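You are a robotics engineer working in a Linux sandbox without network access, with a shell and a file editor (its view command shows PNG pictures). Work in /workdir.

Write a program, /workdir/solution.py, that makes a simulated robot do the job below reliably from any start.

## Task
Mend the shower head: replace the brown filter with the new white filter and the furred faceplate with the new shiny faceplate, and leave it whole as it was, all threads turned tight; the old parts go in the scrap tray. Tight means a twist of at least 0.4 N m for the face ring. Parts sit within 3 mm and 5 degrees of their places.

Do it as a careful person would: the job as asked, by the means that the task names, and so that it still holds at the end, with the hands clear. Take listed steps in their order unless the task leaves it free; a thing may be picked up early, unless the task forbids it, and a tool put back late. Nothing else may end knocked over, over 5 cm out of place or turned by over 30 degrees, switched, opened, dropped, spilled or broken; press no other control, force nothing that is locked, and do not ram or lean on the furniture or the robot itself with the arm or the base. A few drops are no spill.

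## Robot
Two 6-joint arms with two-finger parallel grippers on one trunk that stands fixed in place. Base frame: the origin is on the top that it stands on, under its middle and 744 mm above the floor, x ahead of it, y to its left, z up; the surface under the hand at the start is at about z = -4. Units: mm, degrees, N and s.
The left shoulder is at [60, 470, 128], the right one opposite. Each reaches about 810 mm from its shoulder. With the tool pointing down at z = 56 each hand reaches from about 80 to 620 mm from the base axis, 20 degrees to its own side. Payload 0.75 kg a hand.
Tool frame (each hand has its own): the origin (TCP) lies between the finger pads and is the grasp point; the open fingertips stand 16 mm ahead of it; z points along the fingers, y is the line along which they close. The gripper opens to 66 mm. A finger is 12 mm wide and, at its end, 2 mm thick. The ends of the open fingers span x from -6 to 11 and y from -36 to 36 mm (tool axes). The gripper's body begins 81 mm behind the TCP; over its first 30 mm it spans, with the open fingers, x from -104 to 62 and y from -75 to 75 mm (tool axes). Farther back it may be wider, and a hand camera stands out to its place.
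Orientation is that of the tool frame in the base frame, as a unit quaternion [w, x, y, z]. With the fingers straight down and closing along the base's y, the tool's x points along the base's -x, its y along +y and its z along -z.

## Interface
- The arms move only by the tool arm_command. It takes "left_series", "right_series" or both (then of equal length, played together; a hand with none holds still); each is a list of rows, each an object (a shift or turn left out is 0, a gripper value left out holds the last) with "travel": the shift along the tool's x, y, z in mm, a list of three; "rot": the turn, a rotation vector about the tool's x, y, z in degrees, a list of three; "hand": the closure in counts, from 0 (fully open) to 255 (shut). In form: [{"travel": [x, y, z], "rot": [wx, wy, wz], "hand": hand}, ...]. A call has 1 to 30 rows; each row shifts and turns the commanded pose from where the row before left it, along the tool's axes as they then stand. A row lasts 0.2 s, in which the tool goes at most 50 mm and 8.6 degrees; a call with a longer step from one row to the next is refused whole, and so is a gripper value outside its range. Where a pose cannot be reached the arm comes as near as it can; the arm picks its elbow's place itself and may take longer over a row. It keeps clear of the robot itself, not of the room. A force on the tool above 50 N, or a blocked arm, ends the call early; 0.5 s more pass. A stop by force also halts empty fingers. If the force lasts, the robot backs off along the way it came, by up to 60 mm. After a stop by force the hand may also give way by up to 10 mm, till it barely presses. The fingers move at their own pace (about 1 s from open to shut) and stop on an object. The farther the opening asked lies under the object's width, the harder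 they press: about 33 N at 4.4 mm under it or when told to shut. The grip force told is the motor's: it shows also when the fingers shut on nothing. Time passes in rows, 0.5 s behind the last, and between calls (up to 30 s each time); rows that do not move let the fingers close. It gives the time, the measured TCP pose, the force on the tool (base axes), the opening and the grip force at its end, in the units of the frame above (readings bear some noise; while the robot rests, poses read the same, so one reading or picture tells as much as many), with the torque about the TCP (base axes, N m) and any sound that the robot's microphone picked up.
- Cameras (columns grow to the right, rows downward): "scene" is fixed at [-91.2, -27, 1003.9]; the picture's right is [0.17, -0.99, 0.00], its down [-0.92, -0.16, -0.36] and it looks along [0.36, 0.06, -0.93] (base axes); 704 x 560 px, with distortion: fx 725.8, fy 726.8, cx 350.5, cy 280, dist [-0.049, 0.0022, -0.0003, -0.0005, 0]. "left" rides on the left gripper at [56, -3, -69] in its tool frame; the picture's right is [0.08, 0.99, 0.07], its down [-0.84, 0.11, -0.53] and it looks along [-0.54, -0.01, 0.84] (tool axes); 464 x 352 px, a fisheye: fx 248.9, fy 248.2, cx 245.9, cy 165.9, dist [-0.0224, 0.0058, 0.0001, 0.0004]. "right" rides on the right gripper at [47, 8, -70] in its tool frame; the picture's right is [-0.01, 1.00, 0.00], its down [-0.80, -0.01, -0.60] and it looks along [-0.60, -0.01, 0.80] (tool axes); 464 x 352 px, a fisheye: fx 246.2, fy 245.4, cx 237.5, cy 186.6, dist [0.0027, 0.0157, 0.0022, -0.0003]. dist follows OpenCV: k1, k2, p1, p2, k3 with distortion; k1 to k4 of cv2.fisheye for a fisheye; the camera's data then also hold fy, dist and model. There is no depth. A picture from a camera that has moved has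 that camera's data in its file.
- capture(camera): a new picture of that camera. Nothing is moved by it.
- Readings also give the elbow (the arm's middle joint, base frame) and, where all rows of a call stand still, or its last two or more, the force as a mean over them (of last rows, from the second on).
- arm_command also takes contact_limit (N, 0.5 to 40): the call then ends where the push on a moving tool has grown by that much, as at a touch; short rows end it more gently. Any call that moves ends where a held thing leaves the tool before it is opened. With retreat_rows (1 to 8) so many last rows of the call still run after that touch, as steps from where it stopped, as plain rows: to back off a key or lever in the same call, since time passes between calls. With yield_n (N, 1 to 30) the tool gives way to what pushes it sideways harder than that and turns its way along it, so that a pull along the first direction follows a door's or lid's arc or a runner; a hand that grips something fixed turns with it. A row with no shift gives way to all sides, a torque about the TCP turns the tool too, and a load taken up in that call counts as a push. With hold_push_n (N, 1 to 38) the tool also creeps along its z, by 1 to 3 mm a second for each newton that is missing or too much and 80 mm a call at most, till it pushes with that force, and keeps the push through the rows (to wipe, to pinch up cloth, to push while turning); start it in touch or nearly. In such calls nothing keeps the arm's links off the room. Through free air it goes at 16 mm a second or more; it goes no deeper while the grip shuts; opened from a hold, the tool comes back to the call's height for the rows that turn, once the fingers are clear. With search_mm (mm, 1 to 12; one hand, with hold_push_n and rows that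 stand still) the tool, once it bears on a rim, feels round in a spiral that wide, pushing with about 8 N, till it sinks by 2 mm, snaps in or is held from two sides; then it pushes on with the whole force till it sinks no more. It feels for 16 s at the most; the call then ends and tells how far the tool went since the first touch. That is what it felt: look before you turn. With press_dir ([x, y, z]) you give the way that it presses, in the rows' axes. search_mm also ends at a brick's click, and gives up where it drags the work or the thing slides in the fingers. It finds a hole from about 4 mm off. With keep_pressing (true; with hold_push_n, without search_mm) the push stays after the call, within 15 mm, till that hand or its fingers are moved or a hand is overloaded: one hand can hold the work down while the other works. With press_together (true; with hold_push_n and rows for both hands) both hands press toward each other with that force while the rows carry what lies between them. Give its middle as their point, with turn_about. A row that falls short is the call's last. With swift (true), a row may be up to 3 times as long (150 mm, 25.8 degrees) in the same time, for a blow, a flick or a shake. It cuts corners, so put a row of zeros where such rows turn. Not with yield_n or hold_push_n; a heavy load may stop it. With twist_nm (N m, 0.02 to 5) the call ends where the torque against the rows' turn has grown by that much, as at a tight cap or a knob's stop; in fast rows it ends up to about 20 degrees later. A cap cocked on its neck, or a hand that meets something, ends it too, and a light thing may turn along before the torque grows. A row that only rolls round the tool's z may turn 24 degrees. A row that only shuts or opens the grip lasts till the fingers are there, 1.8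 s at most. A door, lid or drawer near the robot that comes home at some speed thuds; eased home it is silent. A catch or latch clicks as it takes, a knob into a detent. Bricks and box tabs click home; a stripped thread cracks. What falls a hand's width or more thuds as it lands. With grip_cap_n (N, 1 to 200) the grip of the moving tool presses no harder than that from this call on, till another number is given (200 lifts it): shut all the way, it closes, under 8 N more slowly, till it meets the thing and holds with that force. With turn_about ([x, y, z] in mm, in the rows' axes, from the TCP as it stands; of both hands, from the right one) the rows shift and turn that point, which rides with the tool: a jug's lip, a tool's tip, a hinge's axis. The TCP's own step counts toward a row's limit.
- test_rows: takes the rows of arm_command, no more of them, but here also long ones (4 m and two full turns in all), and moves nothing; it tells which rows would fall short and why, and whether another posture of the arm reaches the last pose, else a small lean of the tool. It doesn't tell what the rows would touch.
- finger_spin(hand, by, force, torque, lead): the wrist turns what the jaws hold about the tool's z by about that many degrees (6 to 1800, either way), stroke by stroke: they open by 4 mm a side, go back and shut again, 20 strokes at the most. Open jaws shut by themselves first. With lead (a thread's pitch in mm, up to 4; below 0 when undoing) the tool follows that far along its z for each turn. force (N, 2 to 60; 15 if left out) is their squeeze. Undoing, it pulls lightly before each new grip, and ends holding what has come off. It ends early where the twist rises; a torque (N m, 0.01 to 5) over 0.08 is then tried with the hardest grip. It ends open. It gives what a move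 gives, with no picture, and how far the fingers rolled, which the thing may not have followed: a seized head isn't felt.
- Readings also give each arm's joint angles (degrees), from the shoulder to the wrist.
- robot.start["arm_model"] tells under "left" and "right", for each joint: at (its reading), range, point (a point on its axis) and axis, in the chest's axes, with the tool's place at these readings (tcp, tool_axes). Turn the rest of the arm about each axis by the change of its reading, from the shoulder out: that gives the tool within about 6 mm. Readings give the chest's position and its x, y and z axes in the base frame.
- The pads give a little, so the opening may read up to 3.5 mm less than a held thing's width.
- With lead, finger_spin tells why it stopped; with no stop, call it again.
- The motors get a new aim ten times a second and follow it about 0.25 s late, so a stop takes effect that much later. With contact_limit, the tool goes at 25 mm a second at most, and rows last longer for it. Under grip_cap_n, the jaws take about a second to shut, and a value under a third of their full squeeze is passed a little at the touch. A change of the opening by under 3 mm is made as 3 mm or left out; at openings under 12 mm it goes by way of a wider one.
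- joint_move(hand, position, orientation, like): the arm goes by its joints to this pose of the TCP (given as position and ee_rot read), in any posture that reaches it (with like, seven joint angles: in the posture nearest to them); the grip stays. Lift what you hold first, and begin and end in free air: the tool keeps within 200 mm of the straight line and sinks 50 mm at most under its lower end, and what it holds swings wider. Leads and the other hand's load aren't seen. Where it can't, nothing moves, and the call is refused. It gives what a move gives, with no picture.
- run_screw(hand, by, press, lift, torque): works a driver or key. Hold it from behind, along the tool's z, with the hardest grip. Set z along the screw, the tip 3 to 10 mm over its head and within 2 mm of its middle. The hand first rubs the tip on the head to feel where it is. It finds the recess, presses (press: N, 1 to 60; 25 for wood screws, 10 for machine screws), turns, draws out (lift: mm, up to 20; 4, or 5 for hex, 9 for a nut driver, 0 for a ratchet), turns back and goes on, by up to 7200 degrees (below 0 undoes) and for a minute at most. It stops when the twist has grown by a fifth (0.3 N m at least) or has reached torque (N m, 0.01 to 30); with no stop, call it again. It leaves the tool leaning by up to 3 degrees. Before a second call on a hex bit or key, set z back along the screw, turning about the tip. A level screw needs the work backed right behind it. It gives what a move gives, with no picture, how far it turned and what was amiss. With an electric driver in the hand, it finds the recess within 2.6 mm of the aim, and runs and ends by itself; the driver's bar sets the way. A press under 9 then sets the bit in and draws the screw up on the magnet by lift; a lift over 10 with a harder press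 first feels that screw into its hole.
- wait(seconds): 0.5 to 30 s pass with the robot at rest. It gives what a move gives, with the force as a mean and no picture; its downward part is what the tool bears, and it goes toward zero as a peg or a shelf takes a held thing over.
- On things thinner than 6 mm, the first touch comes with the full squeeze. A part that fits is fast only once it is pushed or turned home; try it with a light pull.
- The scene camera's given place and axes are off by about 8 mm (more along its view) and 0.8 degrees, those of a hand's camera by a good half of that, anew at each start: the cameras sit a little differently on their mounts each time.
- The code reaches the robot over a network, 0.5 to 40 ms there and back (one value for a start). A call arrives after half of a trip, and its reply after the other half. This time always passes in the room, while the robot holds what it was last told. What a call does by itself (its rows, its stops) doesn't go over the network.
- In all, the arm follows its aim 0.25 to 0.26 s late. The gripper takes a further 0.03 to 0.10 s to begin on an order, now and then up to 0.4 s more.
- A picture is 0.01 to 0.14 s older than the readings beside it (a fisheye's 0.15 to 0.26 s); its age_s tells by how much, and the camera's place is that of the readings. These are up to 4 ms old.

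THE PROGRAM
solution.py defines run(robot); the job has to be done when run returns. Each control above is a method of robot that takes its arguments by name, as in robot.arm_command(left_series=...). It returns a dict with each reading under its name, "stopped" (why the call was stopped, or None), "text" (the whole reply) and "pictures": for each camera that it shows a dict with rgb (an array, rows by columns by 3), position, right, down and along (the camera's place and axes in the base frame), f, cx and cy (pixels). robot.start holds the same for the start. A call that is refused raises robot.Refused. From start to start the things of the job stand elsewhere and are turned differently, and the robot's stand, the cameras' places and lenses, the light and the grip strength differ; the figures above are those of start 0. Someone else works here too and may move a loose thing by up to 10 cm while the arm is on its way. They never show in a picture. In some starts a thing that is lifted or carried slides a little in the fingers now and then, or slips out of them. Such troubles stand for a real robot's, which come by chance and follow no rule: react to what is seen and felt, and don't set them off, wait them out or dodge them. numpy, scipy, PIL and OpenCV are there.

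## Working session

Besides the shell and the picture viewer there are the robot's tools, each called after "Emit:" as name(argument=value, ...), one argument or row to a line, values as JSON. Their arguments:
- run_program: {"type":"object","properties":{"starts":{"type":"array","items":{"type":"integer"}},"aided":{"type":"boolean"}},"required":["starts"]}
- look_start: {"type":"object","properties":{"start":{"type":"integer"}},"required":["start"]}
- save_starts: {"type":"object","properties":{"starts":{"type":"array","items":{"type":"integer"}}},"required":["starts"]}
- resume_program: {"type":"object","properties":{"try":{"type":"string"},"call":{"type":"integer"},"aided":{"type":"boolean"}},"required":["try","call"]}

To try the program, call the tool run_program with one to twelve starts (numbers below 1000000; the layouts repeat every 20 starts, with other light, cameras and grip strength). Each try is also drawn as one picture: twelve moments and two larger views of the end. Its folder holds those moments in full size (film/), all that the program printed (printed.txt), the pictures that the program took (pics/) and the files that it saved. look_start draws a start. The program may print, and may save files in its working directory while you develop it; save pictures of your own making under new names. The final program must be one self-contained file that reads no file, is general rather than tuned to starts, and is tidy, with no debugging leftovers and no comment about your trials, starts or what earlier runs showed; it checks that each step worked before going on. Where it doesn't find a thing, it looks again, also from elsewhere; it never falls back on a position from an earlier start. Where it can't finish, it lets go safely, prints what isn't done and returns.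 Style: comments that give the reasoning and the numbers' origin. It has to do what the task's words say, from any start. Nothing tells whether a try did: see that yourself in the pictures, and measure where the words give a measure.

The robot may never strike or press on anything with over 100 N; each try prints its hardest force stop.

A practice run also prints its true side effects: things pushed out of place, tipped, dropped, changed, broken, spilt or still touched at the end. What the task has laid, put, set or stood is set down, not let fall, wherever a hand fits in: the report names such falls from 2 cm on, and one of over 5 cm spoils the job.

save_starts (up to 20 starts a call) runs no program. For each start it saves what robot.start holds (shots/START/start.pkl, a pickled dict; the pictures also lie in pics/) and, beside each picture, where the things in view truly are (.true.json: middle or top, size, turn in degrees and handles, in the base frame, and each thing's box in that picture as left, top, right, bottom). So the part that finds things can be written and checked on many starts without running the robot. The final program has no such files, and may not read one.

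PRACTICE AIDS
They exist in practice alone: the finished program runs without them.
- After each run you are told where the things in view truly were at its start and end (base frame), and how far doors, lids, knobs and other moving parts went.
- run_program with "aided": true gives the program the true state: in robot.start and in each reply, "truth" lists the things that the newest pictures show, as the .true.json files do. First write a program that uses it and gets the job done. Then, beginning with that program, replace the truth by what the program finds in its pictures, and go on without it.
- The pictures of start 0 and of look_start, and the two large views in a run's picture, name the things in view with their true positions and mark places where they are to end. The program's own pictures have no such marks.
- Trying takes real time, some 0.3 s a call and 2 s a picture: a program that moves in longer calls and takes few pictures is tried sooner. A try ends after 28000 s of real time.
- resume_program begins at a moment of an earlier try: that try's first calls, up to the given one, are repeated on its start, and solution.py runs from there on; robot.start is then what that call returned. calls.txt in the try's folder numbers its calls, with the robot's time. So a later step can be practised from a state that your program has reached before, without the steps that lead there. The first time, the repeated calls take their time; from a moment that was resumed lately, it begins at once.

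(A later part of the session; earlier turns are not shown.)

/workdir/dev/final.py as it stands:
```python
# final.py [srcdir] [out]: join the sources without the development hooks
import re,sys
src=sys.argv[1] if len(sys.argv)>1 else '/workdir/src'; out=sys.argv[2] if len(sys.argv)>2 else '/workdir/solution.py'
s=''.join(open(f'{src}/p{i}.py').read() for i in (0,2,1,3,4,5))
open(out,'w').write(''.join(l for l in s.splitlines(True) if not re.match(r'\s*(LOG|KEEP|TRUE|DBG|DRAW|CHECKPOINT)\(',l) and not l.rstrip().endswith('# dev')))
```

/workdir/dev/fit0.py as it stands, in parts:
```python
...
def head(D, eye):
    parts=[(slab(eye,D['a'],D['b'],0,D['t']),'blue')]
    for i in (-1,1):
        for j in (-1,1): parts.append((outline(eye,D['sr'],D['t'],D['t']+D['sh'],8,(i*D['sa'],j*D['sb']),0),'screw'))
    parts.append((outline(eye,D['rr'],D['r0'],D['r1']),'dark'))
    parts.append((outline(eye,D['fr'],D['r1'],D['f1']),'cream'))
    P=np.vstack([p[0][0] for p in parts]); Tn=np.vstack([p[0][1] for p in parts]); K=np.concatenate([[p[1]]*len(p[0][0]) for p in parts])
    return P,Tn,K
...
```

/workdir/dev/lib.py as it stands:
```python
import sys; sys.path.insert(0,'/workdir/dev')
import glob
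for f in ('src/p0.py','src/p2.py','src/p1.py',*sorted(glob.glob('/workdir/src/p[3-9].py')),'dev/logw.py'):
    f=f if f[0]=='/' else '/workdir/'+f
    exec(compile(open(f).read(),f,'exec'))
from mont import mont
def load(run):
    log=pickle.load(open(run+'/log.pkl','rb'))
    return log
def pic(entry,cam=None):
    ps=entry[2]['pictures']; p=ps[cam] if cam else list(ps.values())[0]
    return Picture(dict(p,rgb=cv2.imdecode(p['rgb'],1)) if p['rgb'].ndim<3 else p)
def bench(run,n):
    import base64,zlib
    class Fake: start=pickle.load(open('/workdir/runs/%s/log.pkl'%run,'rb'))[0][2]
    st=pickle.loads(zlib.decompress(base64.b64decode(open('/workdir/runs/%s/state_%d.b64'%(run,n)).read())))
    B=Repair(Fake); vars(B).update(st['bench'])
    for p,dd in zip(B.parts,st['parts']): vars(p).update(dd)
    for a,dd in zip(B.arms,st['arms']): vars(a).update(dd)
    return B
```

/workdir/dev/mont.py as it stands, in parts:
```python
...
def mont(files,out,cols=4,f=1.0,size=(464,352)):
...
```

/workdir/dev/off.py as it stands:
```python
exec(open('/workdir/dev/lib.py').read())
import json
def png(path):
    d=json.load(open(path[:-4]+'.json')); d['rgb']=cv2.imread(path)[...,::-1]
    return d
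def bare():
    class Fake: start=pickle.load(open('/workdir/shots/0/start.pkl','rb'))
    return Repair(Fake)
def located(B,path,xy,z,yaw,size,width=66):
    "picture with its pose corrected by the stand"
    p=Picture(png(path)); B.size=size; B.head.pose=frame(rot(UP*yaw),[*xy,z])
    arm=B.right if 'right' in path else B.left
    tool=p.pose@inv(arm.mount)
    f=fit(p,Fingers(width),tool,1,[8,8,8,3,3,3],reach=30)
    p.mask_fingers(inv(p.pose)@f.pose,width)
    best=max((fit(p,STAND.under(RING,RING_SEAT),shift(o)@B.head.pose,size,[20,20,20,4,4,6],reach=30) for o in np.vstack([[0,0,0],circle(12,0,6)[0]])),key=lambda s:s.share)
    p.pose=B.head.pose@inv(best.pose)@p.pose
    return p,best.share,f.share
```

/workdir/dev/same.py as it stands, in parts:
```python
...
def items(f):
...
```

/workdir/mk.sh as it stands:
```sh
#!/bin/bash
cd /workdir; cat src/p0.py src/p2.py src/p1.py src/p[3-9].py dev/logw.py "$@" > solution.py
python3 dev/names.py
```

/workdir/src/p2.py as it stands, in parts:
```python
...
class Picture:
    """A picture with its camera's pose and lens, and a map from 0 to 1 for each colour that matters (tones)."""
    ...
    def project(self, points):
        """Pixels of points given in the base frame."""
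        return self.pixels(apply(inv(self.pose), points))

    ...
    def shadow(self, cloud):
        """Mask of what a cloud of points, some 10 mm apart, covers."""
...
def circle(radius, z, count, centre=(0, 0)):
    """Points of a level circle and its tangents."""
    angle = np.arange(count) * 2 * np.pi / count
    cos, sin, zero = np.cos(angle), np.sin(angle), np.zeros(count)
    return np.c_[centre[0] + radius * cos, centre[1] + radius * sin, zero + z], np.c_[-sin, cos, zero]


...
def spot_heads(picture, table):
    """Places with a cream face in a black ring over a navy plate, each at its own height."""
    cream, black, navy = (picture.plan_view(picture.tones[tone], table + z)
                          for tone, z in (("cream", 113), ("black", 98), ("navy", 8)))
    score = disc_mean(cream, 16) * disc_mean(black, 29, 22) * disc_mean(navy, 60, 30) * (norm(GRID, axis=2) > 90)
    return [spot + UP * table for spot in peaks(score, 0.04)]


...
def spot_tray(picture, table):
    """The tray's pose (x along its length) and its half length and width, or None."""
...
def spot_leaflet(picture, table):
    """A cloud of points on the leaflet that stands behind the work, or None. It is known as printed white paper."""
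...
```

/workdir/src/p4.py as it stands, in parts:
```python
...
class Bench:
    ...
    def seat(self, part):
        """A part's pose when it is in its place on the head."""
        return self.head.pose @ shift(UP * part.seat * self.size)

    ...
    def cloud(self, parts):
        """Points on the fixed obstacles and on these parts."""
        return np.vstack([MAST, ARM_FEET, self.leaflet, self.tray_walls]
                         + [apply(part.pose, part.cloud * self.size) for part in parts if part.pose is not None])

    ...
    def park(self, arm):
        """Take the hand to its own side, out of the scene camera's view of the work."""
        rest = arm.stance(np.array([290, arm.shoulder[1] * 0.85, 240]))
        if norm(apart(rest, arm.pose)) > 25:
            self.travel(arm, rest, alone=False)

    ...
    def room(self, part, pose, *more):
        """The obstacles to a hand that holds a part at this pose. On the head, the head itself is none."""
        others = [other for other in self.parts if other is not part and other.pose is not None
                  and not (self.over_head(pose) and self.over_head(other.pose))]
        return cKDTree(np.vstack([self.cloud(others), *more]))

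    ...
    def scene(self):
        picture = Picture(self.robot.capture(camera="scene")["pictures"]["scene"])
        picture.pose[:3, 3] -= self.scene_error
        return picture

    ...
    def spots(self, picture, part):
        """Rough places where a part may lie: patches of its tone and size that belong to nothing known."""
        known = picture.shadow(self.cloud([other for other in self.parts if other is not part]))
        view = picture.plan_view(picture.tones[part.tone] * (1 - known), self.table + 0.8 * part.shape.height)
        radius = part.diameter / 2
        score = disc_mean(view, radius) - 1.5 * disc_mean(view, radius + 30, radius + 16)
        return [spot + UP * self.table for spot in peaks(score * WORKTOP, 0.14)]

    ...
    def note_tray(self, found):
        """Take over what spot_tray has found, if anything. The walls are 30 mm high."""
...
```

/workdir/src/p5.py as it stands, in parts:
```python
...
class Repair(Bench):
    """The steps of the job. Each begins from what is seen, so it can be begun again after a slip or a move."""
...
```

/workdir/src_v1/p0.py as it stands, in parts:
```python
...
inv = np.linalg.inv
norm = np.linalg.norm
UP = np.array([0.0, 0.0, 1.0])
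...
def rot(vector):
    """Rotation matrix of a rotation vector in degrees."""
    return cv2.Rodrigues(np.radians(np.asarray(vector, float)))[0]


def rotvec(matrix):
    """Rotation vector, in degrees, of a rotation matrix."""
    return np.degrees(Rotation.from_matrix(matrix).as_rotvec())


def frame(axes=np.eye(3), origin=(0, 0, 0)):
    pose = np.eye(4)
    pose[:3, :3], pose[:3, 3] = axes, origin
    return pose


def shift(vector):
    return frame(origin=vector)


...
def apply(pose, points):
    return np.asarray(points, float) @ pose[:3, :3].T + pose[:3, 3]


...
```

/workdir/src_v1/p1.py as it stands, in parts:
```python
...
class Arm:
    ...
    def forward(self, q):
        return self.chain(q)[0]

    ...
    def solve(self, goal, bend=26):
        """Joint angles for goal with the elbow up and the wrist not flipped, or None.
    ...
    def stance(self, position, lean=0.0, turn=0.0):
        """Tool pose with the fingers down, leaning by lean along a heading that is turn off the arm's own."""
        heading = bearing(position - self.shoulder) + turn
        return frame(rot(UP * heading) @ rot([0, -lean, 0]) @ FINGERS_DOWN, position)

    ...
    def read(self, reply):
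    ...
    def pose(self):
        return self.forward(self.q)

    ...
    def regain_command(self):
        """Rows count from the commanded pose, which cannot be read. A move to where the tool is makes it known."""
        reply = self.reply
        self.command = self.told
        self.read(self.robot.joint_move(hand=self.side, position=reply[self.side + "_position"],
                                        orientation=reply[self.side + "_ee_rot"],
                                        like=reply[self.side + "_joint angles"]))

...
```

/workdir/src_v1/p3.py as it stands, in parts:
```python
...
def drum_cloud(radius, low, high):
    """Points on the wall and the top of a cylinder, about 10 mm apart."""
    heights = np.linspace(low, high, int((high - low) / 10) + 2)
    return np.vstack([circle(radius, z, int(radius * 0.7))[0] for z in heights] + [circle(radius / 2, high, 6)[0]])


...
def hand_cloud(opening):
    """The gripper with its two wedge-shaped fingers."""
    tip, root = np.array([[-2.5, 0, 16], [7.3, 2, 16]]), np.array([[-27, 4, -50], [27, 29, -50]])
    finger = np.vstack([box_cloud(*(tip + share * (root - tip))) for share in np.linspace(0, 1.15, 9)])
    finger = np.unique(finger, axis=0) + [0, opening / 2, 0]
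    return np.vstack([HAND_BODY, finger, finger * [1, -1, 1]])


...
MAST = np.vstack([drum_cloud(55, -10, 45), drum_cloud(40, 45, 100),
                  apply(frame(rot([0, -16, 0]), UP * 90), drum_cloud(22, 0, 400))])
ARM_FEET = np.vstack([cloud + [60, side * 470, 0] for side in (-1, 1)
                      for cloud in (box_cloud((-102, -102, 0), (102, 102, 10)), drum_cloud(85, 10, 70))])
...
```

Emit:
run_program(
  starts=[211,212,233,214,215,216,217,218,219,225],
)

```text
start 211: the program ran to its end; ended at 895 s after 424 calls; force stops 0; side effects: none; picture: runs/061_start211/film.png
truly, at the start (base frame, mm): white filter middle [251.0, -251.0, 24.0], turned 67.0 degrees; shiny faceplate middle [263.0, -40.0, 7.0], turned -115.0 degrees; face ring middle [263.0, 88.0, 89.0], turned -76.0 degrees; furred faceplate middle [263.0, 88.0, 100.0], turned -76.0 degrees; scrap top [245.0, 333.0, 1.0], turned -90.0 degrees; shower head body middle [263.0, 88.0, 48.0], turned -76.0 degrees; leaflet middle [503.0, 33.0, 140.0], turned -63.0 degrees; scrap tray middle [245.0, 333.0, 10.0], turned -90.0 degrees
truly, at the end (base frame, mm): shiny faceplate middle [263.0, 89.0, 100.0], turned -127.0 degrees; face ring middle [263.0, 88.0, 89.0], turned -56.0 degrees; brown filter middle [242.0, 298.0, 28.0], turned -33.0 degrees; furred faceplate middle [245.0, 366.0, 11.0], turned -101.0 degrees; scrap top [245.0, 333.0, 1.0], turned -90.0 degrees; scrap tray middle [245.0, 333.0, 10.0], turned -90.0 degrees; shower head body middle [263.0, 88.0, 48.0], turned -79.0 degrees; leaflet middle [503.0, 33.0, 140.0], turned -63.0 degrees
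The white filter sits 1.5 mm from its place.
The face ring took a twist of 0.76 N m.
The shower head is mended.

start 212: the program ran to its end; ended at 916 s after 445 calls; force stops 0; side effects: none; picture: runs/061_start212/film.png
truly, at the start (base frame, mm): white filter middle [277.0, -127.0, 16.0], turned -29.0 degrees; shiny faceplate middle [238.0, -248.0, 0.0], turned -174.0 degrees; face ring middle [275.0, -17.0, 78.0], turned -88.0 degrees; furred faceplate middle [275.0, -17.0, 89.0], turned -88.0 degrees; scrap top [212.0, 156.0, -6.0], turned -42.0 degrees; shower head body middle [275.0, -17.0, 39.0], turned -88.0 degrees; scrap tray middle [212.0, 156.0, 4.0], turned -42.0 degrees; leaflet middle [503.0, -134.0, 122.0], turned -94.0 degrees
truly, at the end (base frame, mm): shiny faceplate middle [275.0, -17.0, 89.0], turned -161.0 degrees; face ring middle [275.0, -17.0, 78.0], turned 7.0 degrees; brown filter middle [236.0, 134.0, 20.0], turned -71.0 degrees; furred faceplate middle [187.0, 179.0, 4.0], turned -65.0 degrees; scrap top [213.0, 156.0, -6.0], turned -42.0 degrees; scrap tray middle [213.0, 156.0, 4.0], turned -42.0 degrees; leaflet middle [503.0, -134.0, 122.0], turned -94.0 degrees; shower head body middle [275.0, -17.0, 39.0], turned -91.0 degrees
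The white filter sits 1.2 mm from its place.
The face ring took a twist of 0.74 N m.
The shower head is mended.

start 233: the program ran to its end; ended at 1031 s after 475 calls; force stops 0; side effects: none; picture: runs/061_start233/film.png
truly, at the start (base frame, mm): white filter middle [177.0, -134.0, 22.0], turned 147.0 degrees; shiny faceplate middle [72.0, -279.0, 5.0], turned -172.0 degrees; face ring middle [179.0, 3.0, 86.0], turned -97.0 degrees; furred faceplate middle [179.0, 3.0, 97.0], turned -97.0 degrees; scrap top [77.0, 185.0, 0.0], turned -71.0 degrees; leaflet middle [470.0, 53.0, 121.0], turned -88.0 degrees; shower head body middle [179.0, 3.0, 45.0], turned -97.0 degrees; scrap tray middle [77.0, 185.0, 10.0], turned -71.0 degrees
truly, at the end (base frame, mm): shiny faceplate middle [178.0, 3.0, 97.0], turned 172.0 degrees; face ring middle [179.0, 3.0, 86.0], turned 51.0 degrees; brown filter middle [89.0, 148.0, 26.0], turned -105.0 degrees; furred faceplate middle [66.0, 213.0, 10.0], turned -85.0 degrees; scrap top [77.0, 181.0, 0.0], turned -71.0 degrees; scrap tray middle [77.0, 181.0, 10.0], turned -71.0 degrees; leaflet middle [470.0, 53.0, 121.0], turned -88.0 degrees
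Could not fit the white filter: the white filter is not where it was
The white filter sits 0.7 mm from its place.
The face ring took a twist of 0.77 N m.
The shower head is mended.

start 214: the program ran to its end; ended at 829 s after 401 calls; force stops 0; side effects: none; picture: runs/061_start214/film.png
truly, at the start (base frame, mm): white filter middle [235.0, -75.0, 17.0], turned -116.0 degrees; shiny faceplate middle [138.0, -203.0, 1.0], turned -162.0 degrees; face ring middle [231.0, 33.0, 78.0], turned -87.0 degrees; furred faceplate middle [231.0, 33.0, 88.0], turned -87.0 degrees; scrap top [154.0, 280.0, -4.0], turned -56.0 degrees; leaflet middle [425.0, -16.0, 115.0], turned -94.0 degrees; shower head body middle [231.0, 33.0, 39.0], turned -87.0 degrees; scrap tray middle [154.0, 280.0, 6.0], turned -56.0 degrees
truly, at the end (base frame, mm): shiny faceplate middle [231.0, 34.0, 88.0], turned -169.0 degrees; face ring middle [231.0, 33.0, 78.0], turned 147.0 degrees; brown filter middle [175.0, 247.0, 21.0], turned -37.0 degrees; furred faceplate middle [132.0, 311.0, 5.0], turned -73.0 degrees; scrap top [154.0, 278.0, -4.0], turned -56.0 degrees; scrap tray middle [154.0, 278.0, 6.0], turned -56.0 degrees; shower head body middle [231.0, 33.0, 39.0], turned -91.0 degrees; leaflet middle [425.0, -16.0, 115.0], turned -94.0 degrees
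The white filter sits 0.3 mm from its place.
The face ring took a twist of 0.72 N m.
The shower head is mended.

start 215: the program ran to its end; ended at 922 s after 434 calls; force stops 0; side effects: none; picture: runs/061_start215/film.png
truly, at the start (base frame, mm): white filter middle [329.0, -243.0, 24.0], turned 2.0 degrees; shiny faceplate middle [343.0, -151.0, 6.0], turned 89.0 degrees; face ring middle [323.0, -27.0, 90.0], turned -79.0 degrees; furred faceplate middle [323.0, -27.0, 101.0], turned -79.0 degrees; scrap top [162.0, 143.0, 0.0], turned -56.0 degrees; shower head body middle [323.0, -27.0, 48.0], turned -79.0 degrees; leaflet middle [541.0, -31.0, 128.0], turned -86.0 degrees; scrap tray middle [162.0, 143.0, 11.0], turned -56.0 degrees
truly, at the end (base frame, mm): shiny faceplate middle [323.0, -27.0, 101.0], turned 94.0 degrees; face ring middle [323.0, -27.0, 90.0], turned 173.0 degrees; brown filter middle [183.0, 112.0, 28.0], turned -74.0 degrees; furred faceplate middle [142.0, 169.0, 10.0], turned -68.0 degrees; scrap top [163.0, 140.0, 0.0], turned -56.0 degrees; scrap tray middle [163.0, 140.0, 11.0], turned -56.0 degrees; shower head body middle [323.0, -27.0, 48.0], turned -82.0 degrees
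The white filter sits 1.1 mm from its place.
The face ring took a twist of 0.74 N m.
The shower head is mended.

start 216: the program ran to its end; ended at 1002 s after 468 calls; force stops 0; side effects: none; picture: runs/061_start216/film.png
truly, at the start (base frame, mm): white filter middle [299.0, -221.0, 21.0], turned -175.0 degrees; shiny faceplate middle [155.0, -79.0, 3.0], turned 84.0 degrees; face ring middle [302.0, -25.0, 90.0], turned -97.0 degrees; furred faceplate middle [302.0, -25.0, 102.0], turned -97.0 degrees; scrap top [179.0, 240.0, -3.0], turned -113.0 degrees; shower head body middle [302.0, -25.0, 46.0], turned -97.0 degrees; scrap tray middle [179.0, 240.0, 7.0], turned -113.0 degrees; leaflet middle [548.0, 8.0, 132.0], turned -92.0 degrees
truly, at the end (base frame, mm): white filter middle [302.0, -25.0, 77.0], turned -163.0 degrees; shiny faceplate middle [302.0, -26.0, 102.0], turned 65.0 degrees; face ring middle [302.0, -25.0, 90.0], turned 6.0 degrees; brown filter middle [168.0, 206.0, 25.0], turned -80.0 degrees; furred faceplate middle [194.0, 274.0, 7.0], turned -145.0 degrees; scrap top [180.0, 239.0, -3.0], turned -113.0 degrees; scrap tray middle [180.0, 239.0, 7.0], turned -113.0 degrees; shower head body middle [302.0, -25.0, 46.0], turned -100.0 degrees
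The white filter sits 0.5 mm from its place.
The face ring took a twist of 0.75 N m.
The shower head is mended.

start 217: the program ran to its end; ended at 631 s after 319 calls; force stops 0; side effects: none; picture: runs/061_start217/film.png
truly, at the start (base frame, mm): white filter middle [219.0, -38.0, 21.0], turned -130.0 degrees; shiny faceplate middle [221.0, -259.0, 5.0], turned 69.0 degrees; face ring middle [298.0, 6.0, 83.0], turned -79.0 degrees; furred faceplate middle [298.0, 6.0, 93.0], turned -79.0 degrees; scrap top [147.0, 144.0, 0.0], turned -92.0 degrees; shower head body middle [298.0, 6.0, 44.0], turned -79.0 degrees; leaflet middle [513.0, 190.0, 139.0], turned -82.0 degrees; scrap tray middle [147.0, 144.0, 9.0], turned -92.0 degrees
truly, at the end (base frame, mm): white filter middle [298.0, 6.0, 71.0], turned -137.0 degrees; shiny faceplate middle [221.0, -259.0, 5.0], turned 69.0 degrees; face ring middle [340.0, 141.0, 3.0], turned 13.0 degrees; brown filter middle [146.0, 109.0, 25.0], turned -90.0 degrees; furred faceplate middle [148.0, 178.0, 9.0], turned -86.0 degrees; scrap tray middle [147.0, 144.0, 9.0], turned -92.0 degrees; shower head body middle [298.0, 6.0, 44.0], turned -77.0 degrees; leaflet middle [513.0, 190.0, 139.0], turned -82.0 degrees
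The white filter sits 1.7 mm from its place.
Could not fit the shiny faceplate: the left arm fell short of its way
Could not fit the shiny faceplate: the left arm fell short of its way
Could not fit the shiny faceplate: the left arm fell short of its way
Could not fit the shiny faceplate: it found no way there; nothing moved
Could not fit the shiny faceplate: it found no way there; nothing moved
Could not fit the shiny faceplate: it found no way there; nothing moved
Not done: fit the shiny faceplate; screw the face ring tight; take the hands away

start 218: the program ran to its end; ended at 916 s after 430 calls; force stops 0; side effects: none; picture: runs/061_start218/film.png
truly, at the start (base frame, mm): white filter middle [193.0, -168.0, 20.0], turned -144.0 degrees; shiny faceplate middle [59.0, -245.0, 4.0], turned 86.0 degrees; face ring middle [208.0, -48.0, 81.0], turned -94.0 degrees; furred faceplate middle [208.0, -48.0, 92.0], turned -94.0 degrees; scrap top [205.0, 128.0, -2.0], turned -142.0 degrees; shower head body middle [208.0, -48.0, 42.0], turned -94.0 degrees; leaflet middle [490.0, 44.0, 133.0], turned -92.0 degrees; scrap tray middle [205.0, 128.0, 9.0], turned -142.0 degrees
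truly, at the end (base frame, mm): white filter middle [208.0, -48.0, 70.0], turned -157.0 degrees; shiny faceplate middle [207.0, -49.0, 92.0], turned 64.0 degrees; face ring middle [208.0, -48.0, 81.0], turned 165.0 degrees; brown filter middle [174.0, 103.0, 24.0], turned -38.0 degrees; furred faceplate middle [236.0, 148.0, 8.0], turned -138.0 degrees; scrap top [205.0, 127.0, -2.0], turned -142.0 degrees; scrap tray middle [205.0, 127.0, 9.0], turned -142.0 degrees; shower head body middle [208.0, -48.0, 42.0], turned -97.0 degrees; leaflet middle [490.0, 44.0, 133.0], turned -92.0 degrees
The white filter sits 0.7 mm from its place.
The face ring took a twist of 0.74 N m.
The shower head is mended.

start 219: the program ran to its end; ended at 938 s after 444 calls; force stops 0; side effects: none; picture: runs/061_start219/film.png
truly, at the start (base frame, mm): white filter middle [263.0, -98.0, 22.0], turned -30.0 degrees; shiny faceplate middle [198.0, -131.0, 5.0], turned 50.0 degrees; face ring middle [333.0, 4.0, 87.0], turned -84.0 degrees; furred faceplate middle [333.0, 4.0, 98.0], turned -84.0 degrees; scrap top [273.0, 177.0, -2.0], turned -81.0 degrees; shower head body middle [333.0, 4.0, 45.0], turned -84.0 degrees; scrap tray middle [273.0, 177.0, 8.0], turned -81.0 degrees; leaflet middle [634.0, -5.0, 131.0], turned -84.0 degrees
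truly, at the end (base frame, mm): shiny faceplate middle [333.0, 4.0, 98.0], turned 41.0 degrees; face ring middle [333.0, 4.0, 87.0], turned -91.0 degrees; brown filter middle [278.0, 142.0, 25.0], turned -79.0 degrees; furred faceplate middle [268.0, 206.0, 8.0], turned -104.0 degrees; scrap top [274.0, 176.0, -2.0], turned -81.0 degrees; scrap tray middle [274.0, 176.0, 8.0], turned -81.0 degrees; shower head body middle [333.0, 4.0, 45.0], turned -87.0 degrees
The white filter sits 1.2 mm from its place.
The face ring took a twist of 0.73 N m.
The shower head is mended.

start 225: the program ran to its end; ended at 1044 s after 485 calls; force stops 0; side effects: none; picture: runs/061_start225/film.png
truly, at the start (base frame, mm): white filter middle [258.0, -190.0, 25.0], turned -99.0 degrees; shiny faceplate middle [118.0, -45.0, 7.0], turned 39.0 degrees; face ring middle [217.0, -36.0, 93.0], turned -85.0 degrees; furred faceplate middle [217.0, -36.0, 104.0], turned -85.0 degrees; scrap top [190.0, 259.0, 1.0], turned -128.0 degrees; leaflet middle [472.0, 68.0, 137.0], turned -74.0 degrees; shower head body middle [217.0, -36.0, 49.0], turned -85.0 degrees; scrap tray middle [190.0, 259.0, 11.0], turned -128.0 degrees
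truly, at the end (base frame, mm): shiny faceplate middle [218.0, -36.0, 104.0], turned -9.0 degrees; face ring middle [217.0, -36.0, 93.0], turned 31.0 degrees; brown filter middle [168.0, 231.0, 29.0], turned -77.0 degrees; furred faceplate middle [213.0, 285.0, 11.0], turned -142.0 degrees; scrap tray middle [190.0, 258.0, 11.0], turned -128.0 degrees; leaflet middle [472.0, 68.0, 137.0], turned -74.0 degrees; shower head body middle [217.0, -36.0, 49.0], turned -88.0 degrees
Could not fit the white filter: the white filter is not where it was
The white filter sits 0.8 mm from its place.
The face ring took a twist of 0.72 N m.
The shower head is mended.
```

View /workdir/runs/061_start217/film.png

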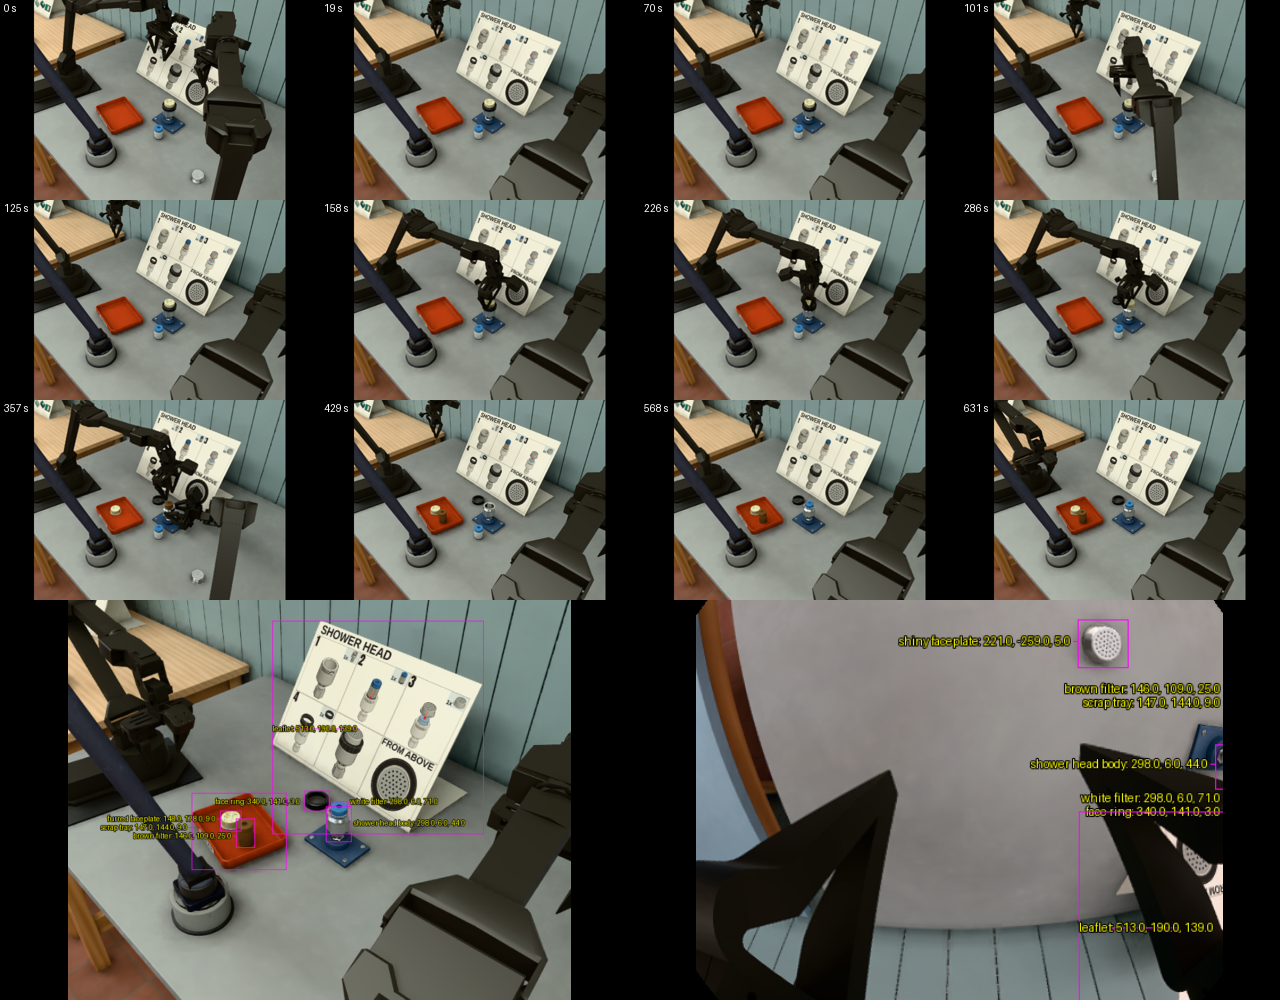

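```bash
cd /workdir && cp solution.py dev/solution_v2.py; cp -r src src_v2; tail -45 runs/061_start217/calls.txt | tr '\n' ';'; ls runs/061_start217/pics | grep png | tail -12
```

```text
272 541.3 s arm_command;273 543.2 s arm_command;274 543.2 s capture;275 546.4 s arm_command;276 549.6 s arm_command;277 553.3 s arm_command;278 554.8 s arm_command;279 556.3 s wait;280 557.1 s joint_move;281 558.6 s wait;282 559.3 s joint_move;283 560.6 s arm_command;284 562.4 s arm_command;285 566.1 s arm_command;286 567.6 s arm_command;287 572.6 s arm_command;288 573.9 s arm_command;289 573.9 s capture;290 580.0 s arm_command;291 580.0 s capture;292 584.0 s arm_command;293 585.4 s arm_command;294 586.9 s wait;295 587.6 s joint_move;296 589.1 s wait;297 589.8 s joint_move;298 591.4 s arm_command;299 593.1 s arm_command;300 596.8 s arm_command;301 598.1 s arm_command;302 603.1 s arm_command;303 604.4 s arm_command;304 604.4 s capture;305 610.5 s arm_command;306 610.5 s capture;307 613.9 s arm_command;308 615.8 s arm_command;309 615.9 s capture;310 618.6 s arm_command;311 621.8 s arm_command;312 625.5 s arm_command;313 626.8 s arm_command;314 628.3 s wait;315 629.9 s wait;316 631.4 s wait;268_right.png
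285_right.png
288_left.png
305_left.png
307_left.png
310_scene.png
313_right.png
329_left.png
331_scene.png
344_left.png
346_scene.png
349_right.png
```

```bash
cd /workdir && cat > /tmp/t.py <<'EOF'
exec(open('/workdir/dev/off.py').read())
import os; os.chdir('/tmp')
D='/workdir/runs/061_start217/'
sc=sorted(glob.glob(D+'pics/*scene.png')); print([s[-13:] for s in sc])
B=bare(); B.size=0.96; B.head.pose=frame(rot(UP*11),[298,6,-5])
p=Picture(png(sc[2])); err=spot_heads(p,B.table)[0]-B.head.pose[:3,3]; print(err)
p=Picture(png(sc[3])); p.pose[:3,3]-=err
p.blind |= p.shadow(apply(B.head.pose, drum_cloud(28, 0, 114) * B.size))
B.leaflet=spot_leaflet(p,B.table); B.note_tray(spot_tray(p,B.table))
p=Picture(png(D+'pics/310_scene.png')); p.pose[:3,3]-=err
B.new_filter.pose=B.seat(B.new_filter); B.ring.pose=shift([340,141,-5]); B.old_plate.pose=shift([148,178,0]); B.old_filter.pose=shift([146,109,0])
_L['dbg']=[]
sp=B.spots(p,B.new_plate); print(sp,_L['dbg'])
im=p.rgb[...,::-1].astype(np.uint8).copy()
for u in p.project(B.cloud([])): cv2.circle(im,tuple(int(v) for v in u),1,(0,255,0),-1)
for u in p.project(np.array(sp)+UP*16): cv2.circle(im,tuple(int(v) for v in u),8,(0,0,255),2)
mont([im,cv2.cvtColor((p.tones['speckled']*255).astype(np.uint8),cv2.COLOR_GRAY2BGR),D+'pics/313_right.png',D+'pics/349_right.png'],'/workdir/v/a.png',2,1,(704,560))
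EOF
python3 /tmp/t.py
```

```text
['000_scene.png', '008_scene.png', '070_scene.png', '071_scene.png', '072_scene.png', '244_scene.png', '310_scene.png', '331_scene.png', '346_scene.png']
[-23.  -28.5   0. ]
[array([ 360. , -212.5,   -5. ]), array([ 67.5, -17.5,  -5. ]), array([ 85., 335.,  -5.]), array([305. , -62.5,  -5. ])] [np.float32(0.27617747), np.float32(0.26446915), np.float32(0.24217974), np.float32(0.23805884)]
```

View /workdir/v/a.png

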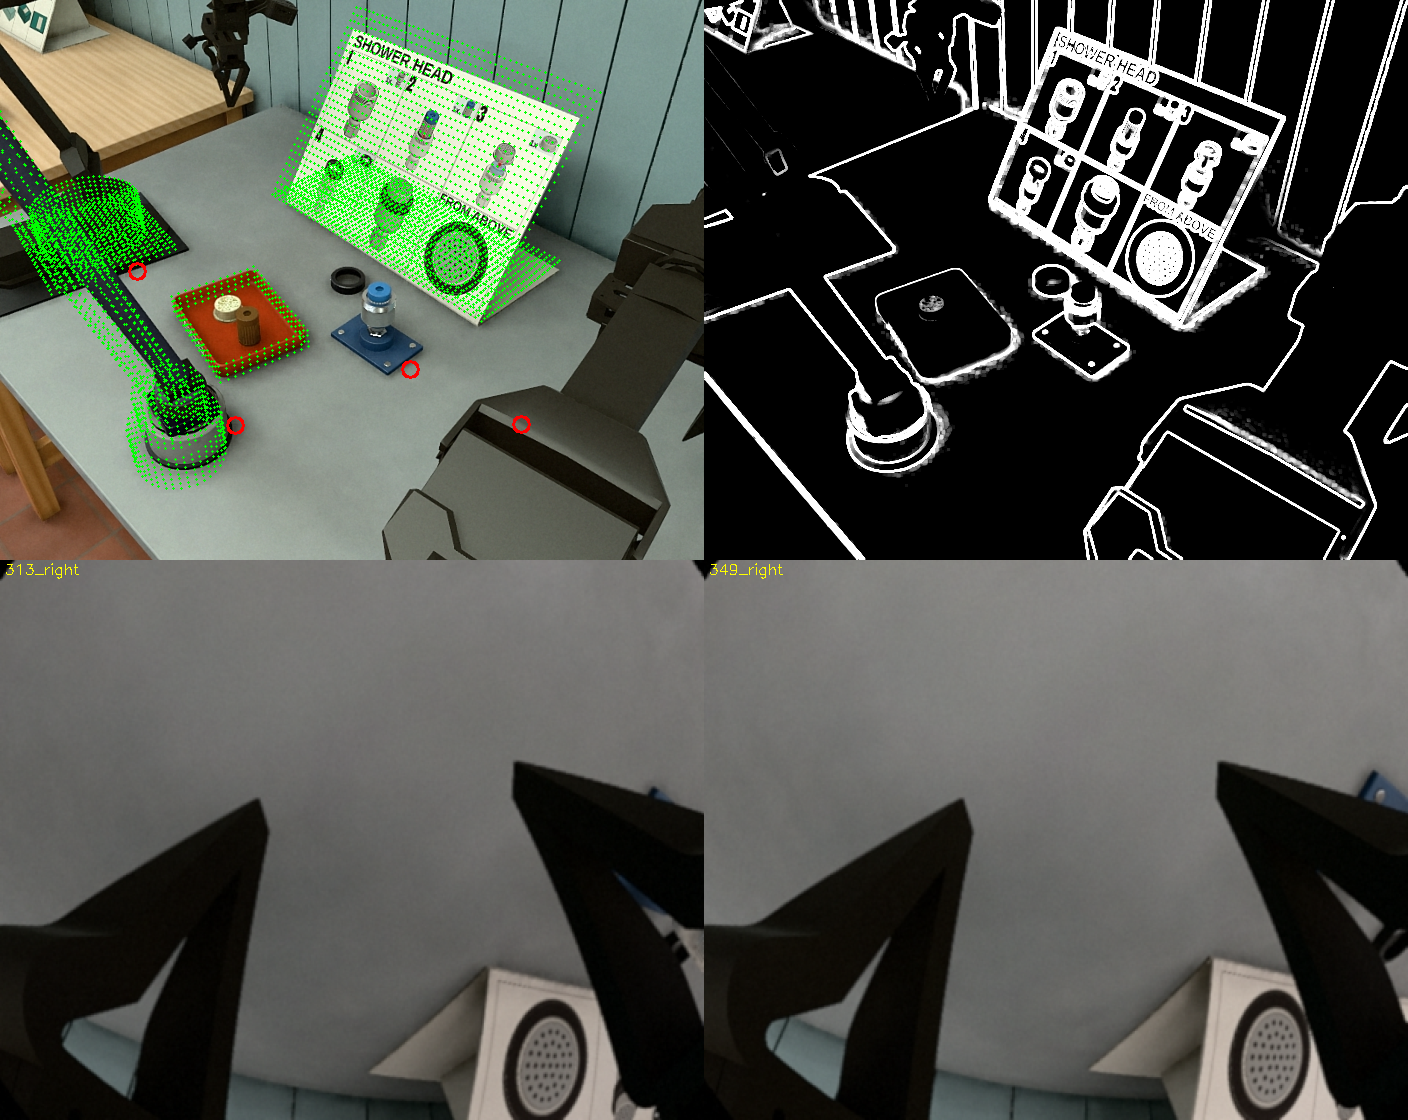

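```bash
cd /workdir && cat > solution.py <<'EOF'
def run(robot):
    print(robot.start["text"])
    r = robot.test_rows(left_series=[{"travel": [0, 0, 60]}]); print(r)
    r = robot.test_rows(left_series=[{"travel": [0, 0, -60]}]); print(r)
    s = robot.start
    for dz in (0, 10, 30):
        try:
            p = list(s["left_position"]); p[2] += dz
            r = robot.joint_move(hand="left", position=p, orientation=s["left_ee_rot"], like=s["left_joint angles"]); print(dz, 'ok'); break
        except robot.Refused as e: print(dz, e)
EOF
grep -l "fell short" runs/*/log.txt; grep -h -B3 "fell short" runs/0[45]*/log.txt | cut -c1-250 | head -30
```

```text
runs/051_start2/log.txt
278 truth [('white filter', [359.0, -367.0, 9.0], -69.0, 90)]
280 closed white filter -0.79
282 ! arm_command 575.60 {'right hand out of reach, approached as far as the arm can': "row 16 (row 16: the arm can't take that pose from this posture; short by 1.0 mm and 3.0 degrees)"}
282 TROUBLE the right arm fell short of its way
```

Emit:
resume_program(
  try="061_start217",
  call=313,
  aided=true,
)

```text
start 217: the program ran to its end; ended at 628 s after 4 calls; force stops 0; side effects: none; picture: runs/062_start217/film.png
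truly, at the start (base frame, mm): white filter middle [219.0, -38.0, 21.0], turned -130.0 degrees; shiny faceplate middle [221.0, -259.0, 5.0], turned 69.0 degrees; face ring middle [298.0, 6.0, 83.0], turned -79.0 degrees; furred faceplate middle [298.0, 6.0, 93.0], turned -79.0 degrees; scrap top [147.0, 144.0, 0.0], turned -92.0 degrees; shower head body middle [298.0, 6.0, 44.0], turned -79.0 degrees; leaflet middle [513.0, 190.0, 139.0], turned -82.0 degrees; scrap tray middle [147.0, 144.0, 9.0], turned -92.0 degrees
truly, at the end (base frame, mm): white filter middle [298.0, 6.0, 71.0], turned -137.0 degrees; shiny faceplate middle [221.0, -259.0, 5.0], turned 69.0 degrees; face ring middle [340.0, 141.0, 3.0], turned 13.0 degrees; brown filter middle [146.0, 109.0, 25.0], turned -90.0 degrees; furred faceplate middle [148.0, 178.0, 9.0], turned -86.0 degrees; scrap top [147.0, 144.0, 0.0], turned -92.0 degrees; scrap tray middle [147.0, 144.0, 9.0], turned -92.0 degrees; shower head body middle [298.0, 6.0, 44.0], turned -77.0 degrees
sture reaches the last pose from here)", 'left hand would fall short': "row 1 (row 1: the arm would meet the robot's body; short by 60.0 mm and 0.0 degrees; no clear posture reaches the last pose from here)", 'truth': [{'name': 'white filter', 'centre': [298.0, 6.0, 71.0], 'size': [32.0, 32.0, 51.0], 'yaw': -137.0, 'tilt': 0, 'foot_top_z': [46.0, 97.0]}, {'name': 'shiny faceplate', 'centre': [221.0, -259.0, 5.0], 'size': [46.0, 46.0, 19.0], 'yaw': 69.0, 'tilt': 0, 'foot_top_z': [-4.0, 15.0]}, {'name': 'face ring', 'centre': [340.0, 141.0, 3.0], 'size': [55.0, 53.0, 15.0], 'yaw': 13.0, 'tilt': 0, 'foot_top_z': [-4.0, 11.0]}, {'name': 'furred faceplate', 'centre': [148.0, 178.0, 9.0], 'size': [46.0, 46.0, 19.0], 'yaw': -86.0,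 'tilt': 0, 'foot_top_z': [0.0, 19.0]}, {'name': 'scrap', 'top': [147.0, 144.0, 0.0], 'size': [167.0, 133.0], 'yaw': -92.0}, {'name': 'scrap tray', 'centre': [147.0, 144.0, 9.0], 'size': [173.0, 139.0, 27.0], 'yaw': -92.0, 'tilt': 0, 'foot_top_z': [-4.0, 23.0]}, {'name': 'shower head body', 'centre': [298.0, 6.0, 44.0], 'size': [47.0, 47.0, 80.0], 'yaw': -77.0, 'tilt': 0, 'foot_top_z': [3.0, 84.0]}, {'name': 'leaflet', 'centre': [513.0, 190.0, 139.0], 'size': [454.0, 208.0, 287.0], 'yaw': -82.0, 'tilt': 0, 'foot_top_z': [-4.0, 282.0]}], 'pictures': {}}
{'stopped': None, 'text': 'every row is in reach', 'every row is in reach': '', 'truth': [{'name': 'white filter', 'centre': [298.0, 6.0, 71.0], 'size': [32.0, 32.0, 51.0], 'yaw': -137.0, 'tilt': 0, 'foot_top_z': [46.0, 97.0]}, {'name': 'shiny faceplate', 'centre': [221.0, -259.0, 5.0], 'size': [46.0, 46.0, 19.0], 'yaw': 69.0, 'tilt': 0, 'foot_top_z': [-4.0, 15.0]}, {'name': 'face ring', 'centre': [340.0, 141.0, 3.0], 'size': [55.0, 53.0, 15.0], 'yaw': 13.0, 'tilt': 0, 'foot_top_z': [-4.0, 11.0]}, {'name': 'furred faceplate', 'centre': [148.0, 178.0, 9.0], 'size': [46.0, 46.0, 19.0], 'yaw': -86.0, 'tilt': 0, 'foot_top_z': [0.0, 19.0]}, {'name': 'scrap', 'top': [147.0, 144.0, 0.0], 'size': [167.0, 133.0], 'yaw': -92.0}, {'name': 'scrap tray', 'centre': [147.0, 144.0, 9.0], 'size': [173.0, 139.0, 27.0], 'yaw': -92.0, 'tilt': 0, 'foot_top_z': [-4.0, 23.0]}, {'name': 'shower head body', 'centre': [298.0, 6.0, 44.0], 'size': [47.0, 47.0, 80.0], 'yaw': -77.0, 'tilt': 0, 'foot_top_z': [3.0, 84.0]}, {'name': 'leaflet', 'centre': [513.0, 190.0, 139.0], 'size': [454.0, 208.0, 287.0], 'yaw': -82.0, 'tilt': 0, 'foot_top_z': [-4.0, 282.0]}], 'pictures': {}}
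0 it found no way there; nothing moved
10 ok
```

```bash
cd /workdir && python3 dev/final.py; cat runs/062*/printed.txt | cut -c1-900
```

```text
clock: 626.8
left_position: [85.1, 359.0, 103.8]
left_ee_rot: [-0.019, 0.615, 0.788, -0.012]
left_wrist_force: [2.9, -0.3, 3.9]
left_torque: [0.08, 0.04, -0.12]
left_grip_width: 65.8
left_finger_force: 0.1
left_joint angles: [73.2, -45.6, 0.0, 150.5, 2.4, 76.2, -3.4]
left_elbow: [10.1, 634.9, 381.0]
left hand out of reach, approached as far as the arm can: row 4 (row 4: the arm would meet the robot's body; short by 6.0 mm and 0.0 degrees)
right_position: [293.3, -395.6, 243.5]
right_ee_rot: [0.008, -0.136, 0.991, 0.006]
right_wrist_force: [5.3, 2.1, 2.6]
right_torque: [0.12, -0.06, 0.03]
right_grip_width: 65.5
right_finger_force: 0.1
right_joint angles: [17.3, -22.2, 0.0, 109.4, 0.4, 91.9, 1.7]
right_elbow: [4.9, -487.0, 427.9]
left joints allow a turn about the tool's z of: [0.0, -30.0]
chest position: [-0.2, 0.1, 128.0]
chest axes: [[1.0, 0.0, 0.0], [0.0, 1.0, 0.0], [0.0, 0.0, 1.0]]
{'stopped': None, 'text': "left hand would fall short: row 1 (row 1: the arm would meet the robot's body; short by 60.0 mm and 0.0 degrees; no clear posture reaches the last pose from here)", 'left hand would fall short': "row 1 (row 1: the arm would meet the robot's body; short by 60.0 mm and 0.0 degrees; no clear posture reaches the last pose from here)", 'truth': [{'name': 'white filter', 'centre': [298.0, 6.0, 71.0], 'size': [32.0, 32.0, 51.0], 'yaw': -137.0, 'tilt': 0, 'foot_top_z': [46.0, 97.0]}, {'name': 'shiny faceplate', 'centre': [221.0, -259.0, 5.0], 'size': [46.0, 46.0, 19.0], 'yaw': 69.0, 'tilt': 0, 'foot_top_z': [-4.0, 15.0]}, {'name': 'face ring', 'centre': [340.0, 141.0, 3.0], 'size': [55.0, 53.0, 15.0], 'yaw': 13.0, 'tilt': 0, 'foot_top_z':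 [-4.0, 11.0]}, {'name': 'furred faceplate', 'centre': [148.0, 178.0, 9.0], 'size': [46.0, 46.0, 19.0], 'yaw': -86.0, 'tilt': 0, 'foo
{'stopped': None, 'text': 'every row is in reach', 'every row is in reach': '', 'truth': [{'name': 'white filter', 'centre': [298.0, 6.0, 71.0], 'size': [32.0, 32.0, 51.0], 'yaw': -137.0, 'tilt': 0, 'foot_top_z': [46.0, 97.0]}, {'name': 'shiny faceplate', 'centre': [221.0, -259.0, 5.0], 'size': [46.0, 46.0, 19.0], 'yaw': 69.0, 'tilt': 0, 'foot_top_z': [-4.0, 15.0]}, {'name': 'face ring', 'centre': [340.0, 141.0, 3.0], 'size': [55.0, 53.0, 15.0], 'yaw': 13.0, 'tilt': 0, 'foot_top_z': [-4.0, 11.0]}, {'name': 'furred faceplate', 'centre': [148.0, 178.0, 9.0], 'size': [46.0, 46.0, 19.0], 'yaw': -86.0, 'tilt': 0, 'foot_top_z': [0.0, 19.0]}, {'name': 'scrap', 'top': [147.0, 144.0, 0.0], 'size': [167.0, 133.0], 'yaw': -92.0}, {'name': 'scrap tray', 'centre': [147.0, 144.0, 9.0], 'size': [173.0, 139.0, 27.0], 'yaw': -92.0, 'tilt': 0, 'foot_top_z': [-4.0, 23.0]}, {'name': 'shower head body', 'cen
0 it found no way there; nothing moved
10 ok
```

```bash
cd /workdir && cat > dev/e16.py <<'EOF'
import re
def rows_for(arm, poses):
    c = arm.command; rows = []
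    for p in poses:
        s = inv(c) @ p; rows.append({'travel': s[:3, 3].tolist(), 'rot': rotvec(s[:3, :3]).tolist()}); c = p
    return rows
def main(robot):
    B = Repair(robot); out = []
    for arm in B.arms: arm.regain_command(); B.park(arm)
    for arm in B.arms:
        sg = np.sign(arm.shoulder[1])
        cases = [('foot', arm.shoulder * [1, 1, 0], b * -sg, 260, 60) for b in (45, 85)] + [('mast', np.zeros(3), b * sg, 220, 20) for b in (-40, 0, 50, 90)]
        for what, centre, b, r0, r1 in cases:
            if arm is B.right and (what, abs(b)) not in (('foot', 85), ('mast', 0)): continue
            for z in (20, 100, 170):
                for turn in (0, 90, 155, -90):
                    poses = [arm.stance(centre + UP * z + rot(UP * b)[:, 0] * r, 0, turn) for r in np.linspace(r0, r1, 21)]
                    q = arm.solve(poses[0])
                    if q is None: continue
                    way = [arm.forward(arm.q + s * (q - arm.q)) for s in np.linspace(0, 1, 7)[1:-1]]
                    t = robot.test_rows(**{arm.side + '_series': rows_for(arm, way + poses)})['text']
                    out.append((arm.side, what, b, z, turn, way + poses, t))
    pickle.dump(out, open('map.pkl', 'wb'))
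EOF
./mk.sh dev/e16.py
```

```text
undefined STATE restore
undefined START Fake
```

Emit:
run_program(
  starts=[17],
  aided=true,
)

```text
start 17: the program ran to its end; ended at 11 s after 88 calls; force stops 0; side effects: none; picture: runs/063_start17/film.png
truly, at the start (base frame, mm): white filter middle [219.0, -38.0, 21.0], turned -130.0 degrees; shiny faceplate middle [221.0, -259.0, 5.0], turned 69.0 degrees; face ring middle [298.0, 6.0, 83.0], turned -79.0 degrees; furred faceplate middle [298.0, 6.0, 93.0], turned -79.0 degrees; scrap top [147.0, 144.0, 0.0], turned -92.0 degrees; shower head body middle [298.0, 6.0, 44.0], turned -79.0 degrees; scrap tray middle [147.0, 144.0, 9.0], turned -92.0 degrees; leaflet middle [513.0, 190.0, 139.0], turned -82.0 degrees
truly, at the end (base frame, mm): white filter middle [219.0, -38.0, 21.0], turned -130.0 degrees; shiny faceplate middle [221.0, -259.0, 5.0], turned 69.0 degrees; face ring middle [298.0, 6.0, 83.0], turned -79.0 degrees; furred faceplate middle [298.0, 6.0, 93.0], turned -79.0 degrees; scrap top [147.0, 144.0, 0.0], turned -92.0 degrees; leaflet middle [513.0, 190.0, 139.0], turned -82.0 degrees; scrap tray middle [147.0, 144.0, 9.0], turned -92.0 degrees; shower head body middle [298.0, 6.0, 44.0], turned -79.0 degrees
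```

```bash
cd /workdir && python3 dev/final.py; cat > /tmp/map.py <<'EOF'
exec(open('/workdir/dev/off.py').read())
import re
B=bare(); room=cKDTree(np.vstack([MAST,ARM_FEET])); H=hand_cloud(66); line={}
for side,what,b,z,turn,poses,t in pickle.load(open(glob.glob('/workdir/runs/063*/map.pkl')[0],'rb')):
    m=re.search(r'\(row (\d+): ([^;]*);',t); arm=getattr(B,side)
    if not m: line.setdefault((side,what,b,z),[]).append('ok'); continue
    p=poses[int(m.group(1))-1]; c=arm.shoulder[:2]*(what=='foot')
    line.setdefault((side,what,b,z),[]).append('t%d r%.0f gap %.0f%s%s'%(turn,norm(p[:2,3]-c),room.query(apply(p,H))[0].min(),'' if 'body' in m.group(2) else ' ('+m.group(2)[:18]+')','' if arm.solve(p) is not None else ' nosolve'))
for k,v in line.items(): print(*k,'|',' | '.join(v))
EOF
python3 /tmp/map.py
```

```text
left foot -45.0 20 | t0 r130 gap 8 | t90 r170 gap 4 | t155 r140 gap 5 | t-90 r170 gap 4
left foot -45.0 100 | t0 r110 gap 27 | t90 r140 gap 24 | t155 r110 gap 19 | t-90 r140 gap 25
left foot -45.0 170 | ok | ok | ok | ok
left foot -85.0 20 | t0 r130 gap 15 | t90 r160 gap 13 | t155 r150 gap 23 | t-90 r160 gap 13
left foot -85.0 100 | t0 r110 gap 27 | t90 r140 gap 25 | t155 r120 gap 27 | t-90 r140 gap 24
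left foot -85.0 170 | ok | ok | ok | ok
left mast 0.0 20 | t0 r100 gap 1 | t90 r80 gap 2 | t155 r100 gap 1 | t-90 r110 gap 2
left mast 0.0 100 | t0 r60 gap 0 | t90 r50 gap 3 | t155 r60 gap 2 | t-90 r90 gap 2
left mast 0.0 170 | t0 r40 gap 2 | t90 r20 gap 1 | t155 r40 gap 2 | t-90 r60 gap 4
left mast 50.0 20 | t0 r90 gap 2 | t90 r90 gap 1 | t155 r80 gap 2 | t-90 r90 gap 3
left mast 50.0 100 | t0 r50 gap 2 | t90 r60 gap 3 | t155 r20 gap 1 | t-90 r50 gap 1
left mast 50.0 170 | t0 r40 gap 2 | t90 r20 gap 1 | t155 r20 gap 2 | t-90 r40 gap 2
left mast 90.0 20 | t0 r130 gap 1 | t90 r100 gap 2 | t155 r80 gap 1 | t-90 r100 gap 1
left mast 90.0 100 | t0 r120 gap 1 | t90 r80 gap 1 | t155 r70 gap 3 | t-90 r80 gap 2
left mast 90.0 170 | t0 r90 gap 2 | t90 r70 gap 2 | t155 r50 gap 2 | t-90 r70 gap 3
right foot 85.0 20 | t0 r130 gap 15 | t90 r160 gap 13 | t155 r150 gap 22 | t-90 r160 gap 13
right foot 85.0 100 | t0 r110 gap 27 | t90 r140 gap 24 | t155 r110 gap 19 | t-90 r140 gap 25
right foot 85.0 170 | ok | ok | ok | ok
right mast -0.0 20 | t0 r100 gap 1 | t90 r110 gap 2 | t155 r100 gap 3 | t-90 r80 gap 2
right mast -0.0 100 | t0 r60 gap 0 | t90 r90 gap 2 | t155 r60 gap 1 | t-90 r50 gap 3
right mast -0.0 170 | t0 r40 gap 2 | t90 r60 gap 4 | t155 r40 gap 2 | t-90 r20 gap 1
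```

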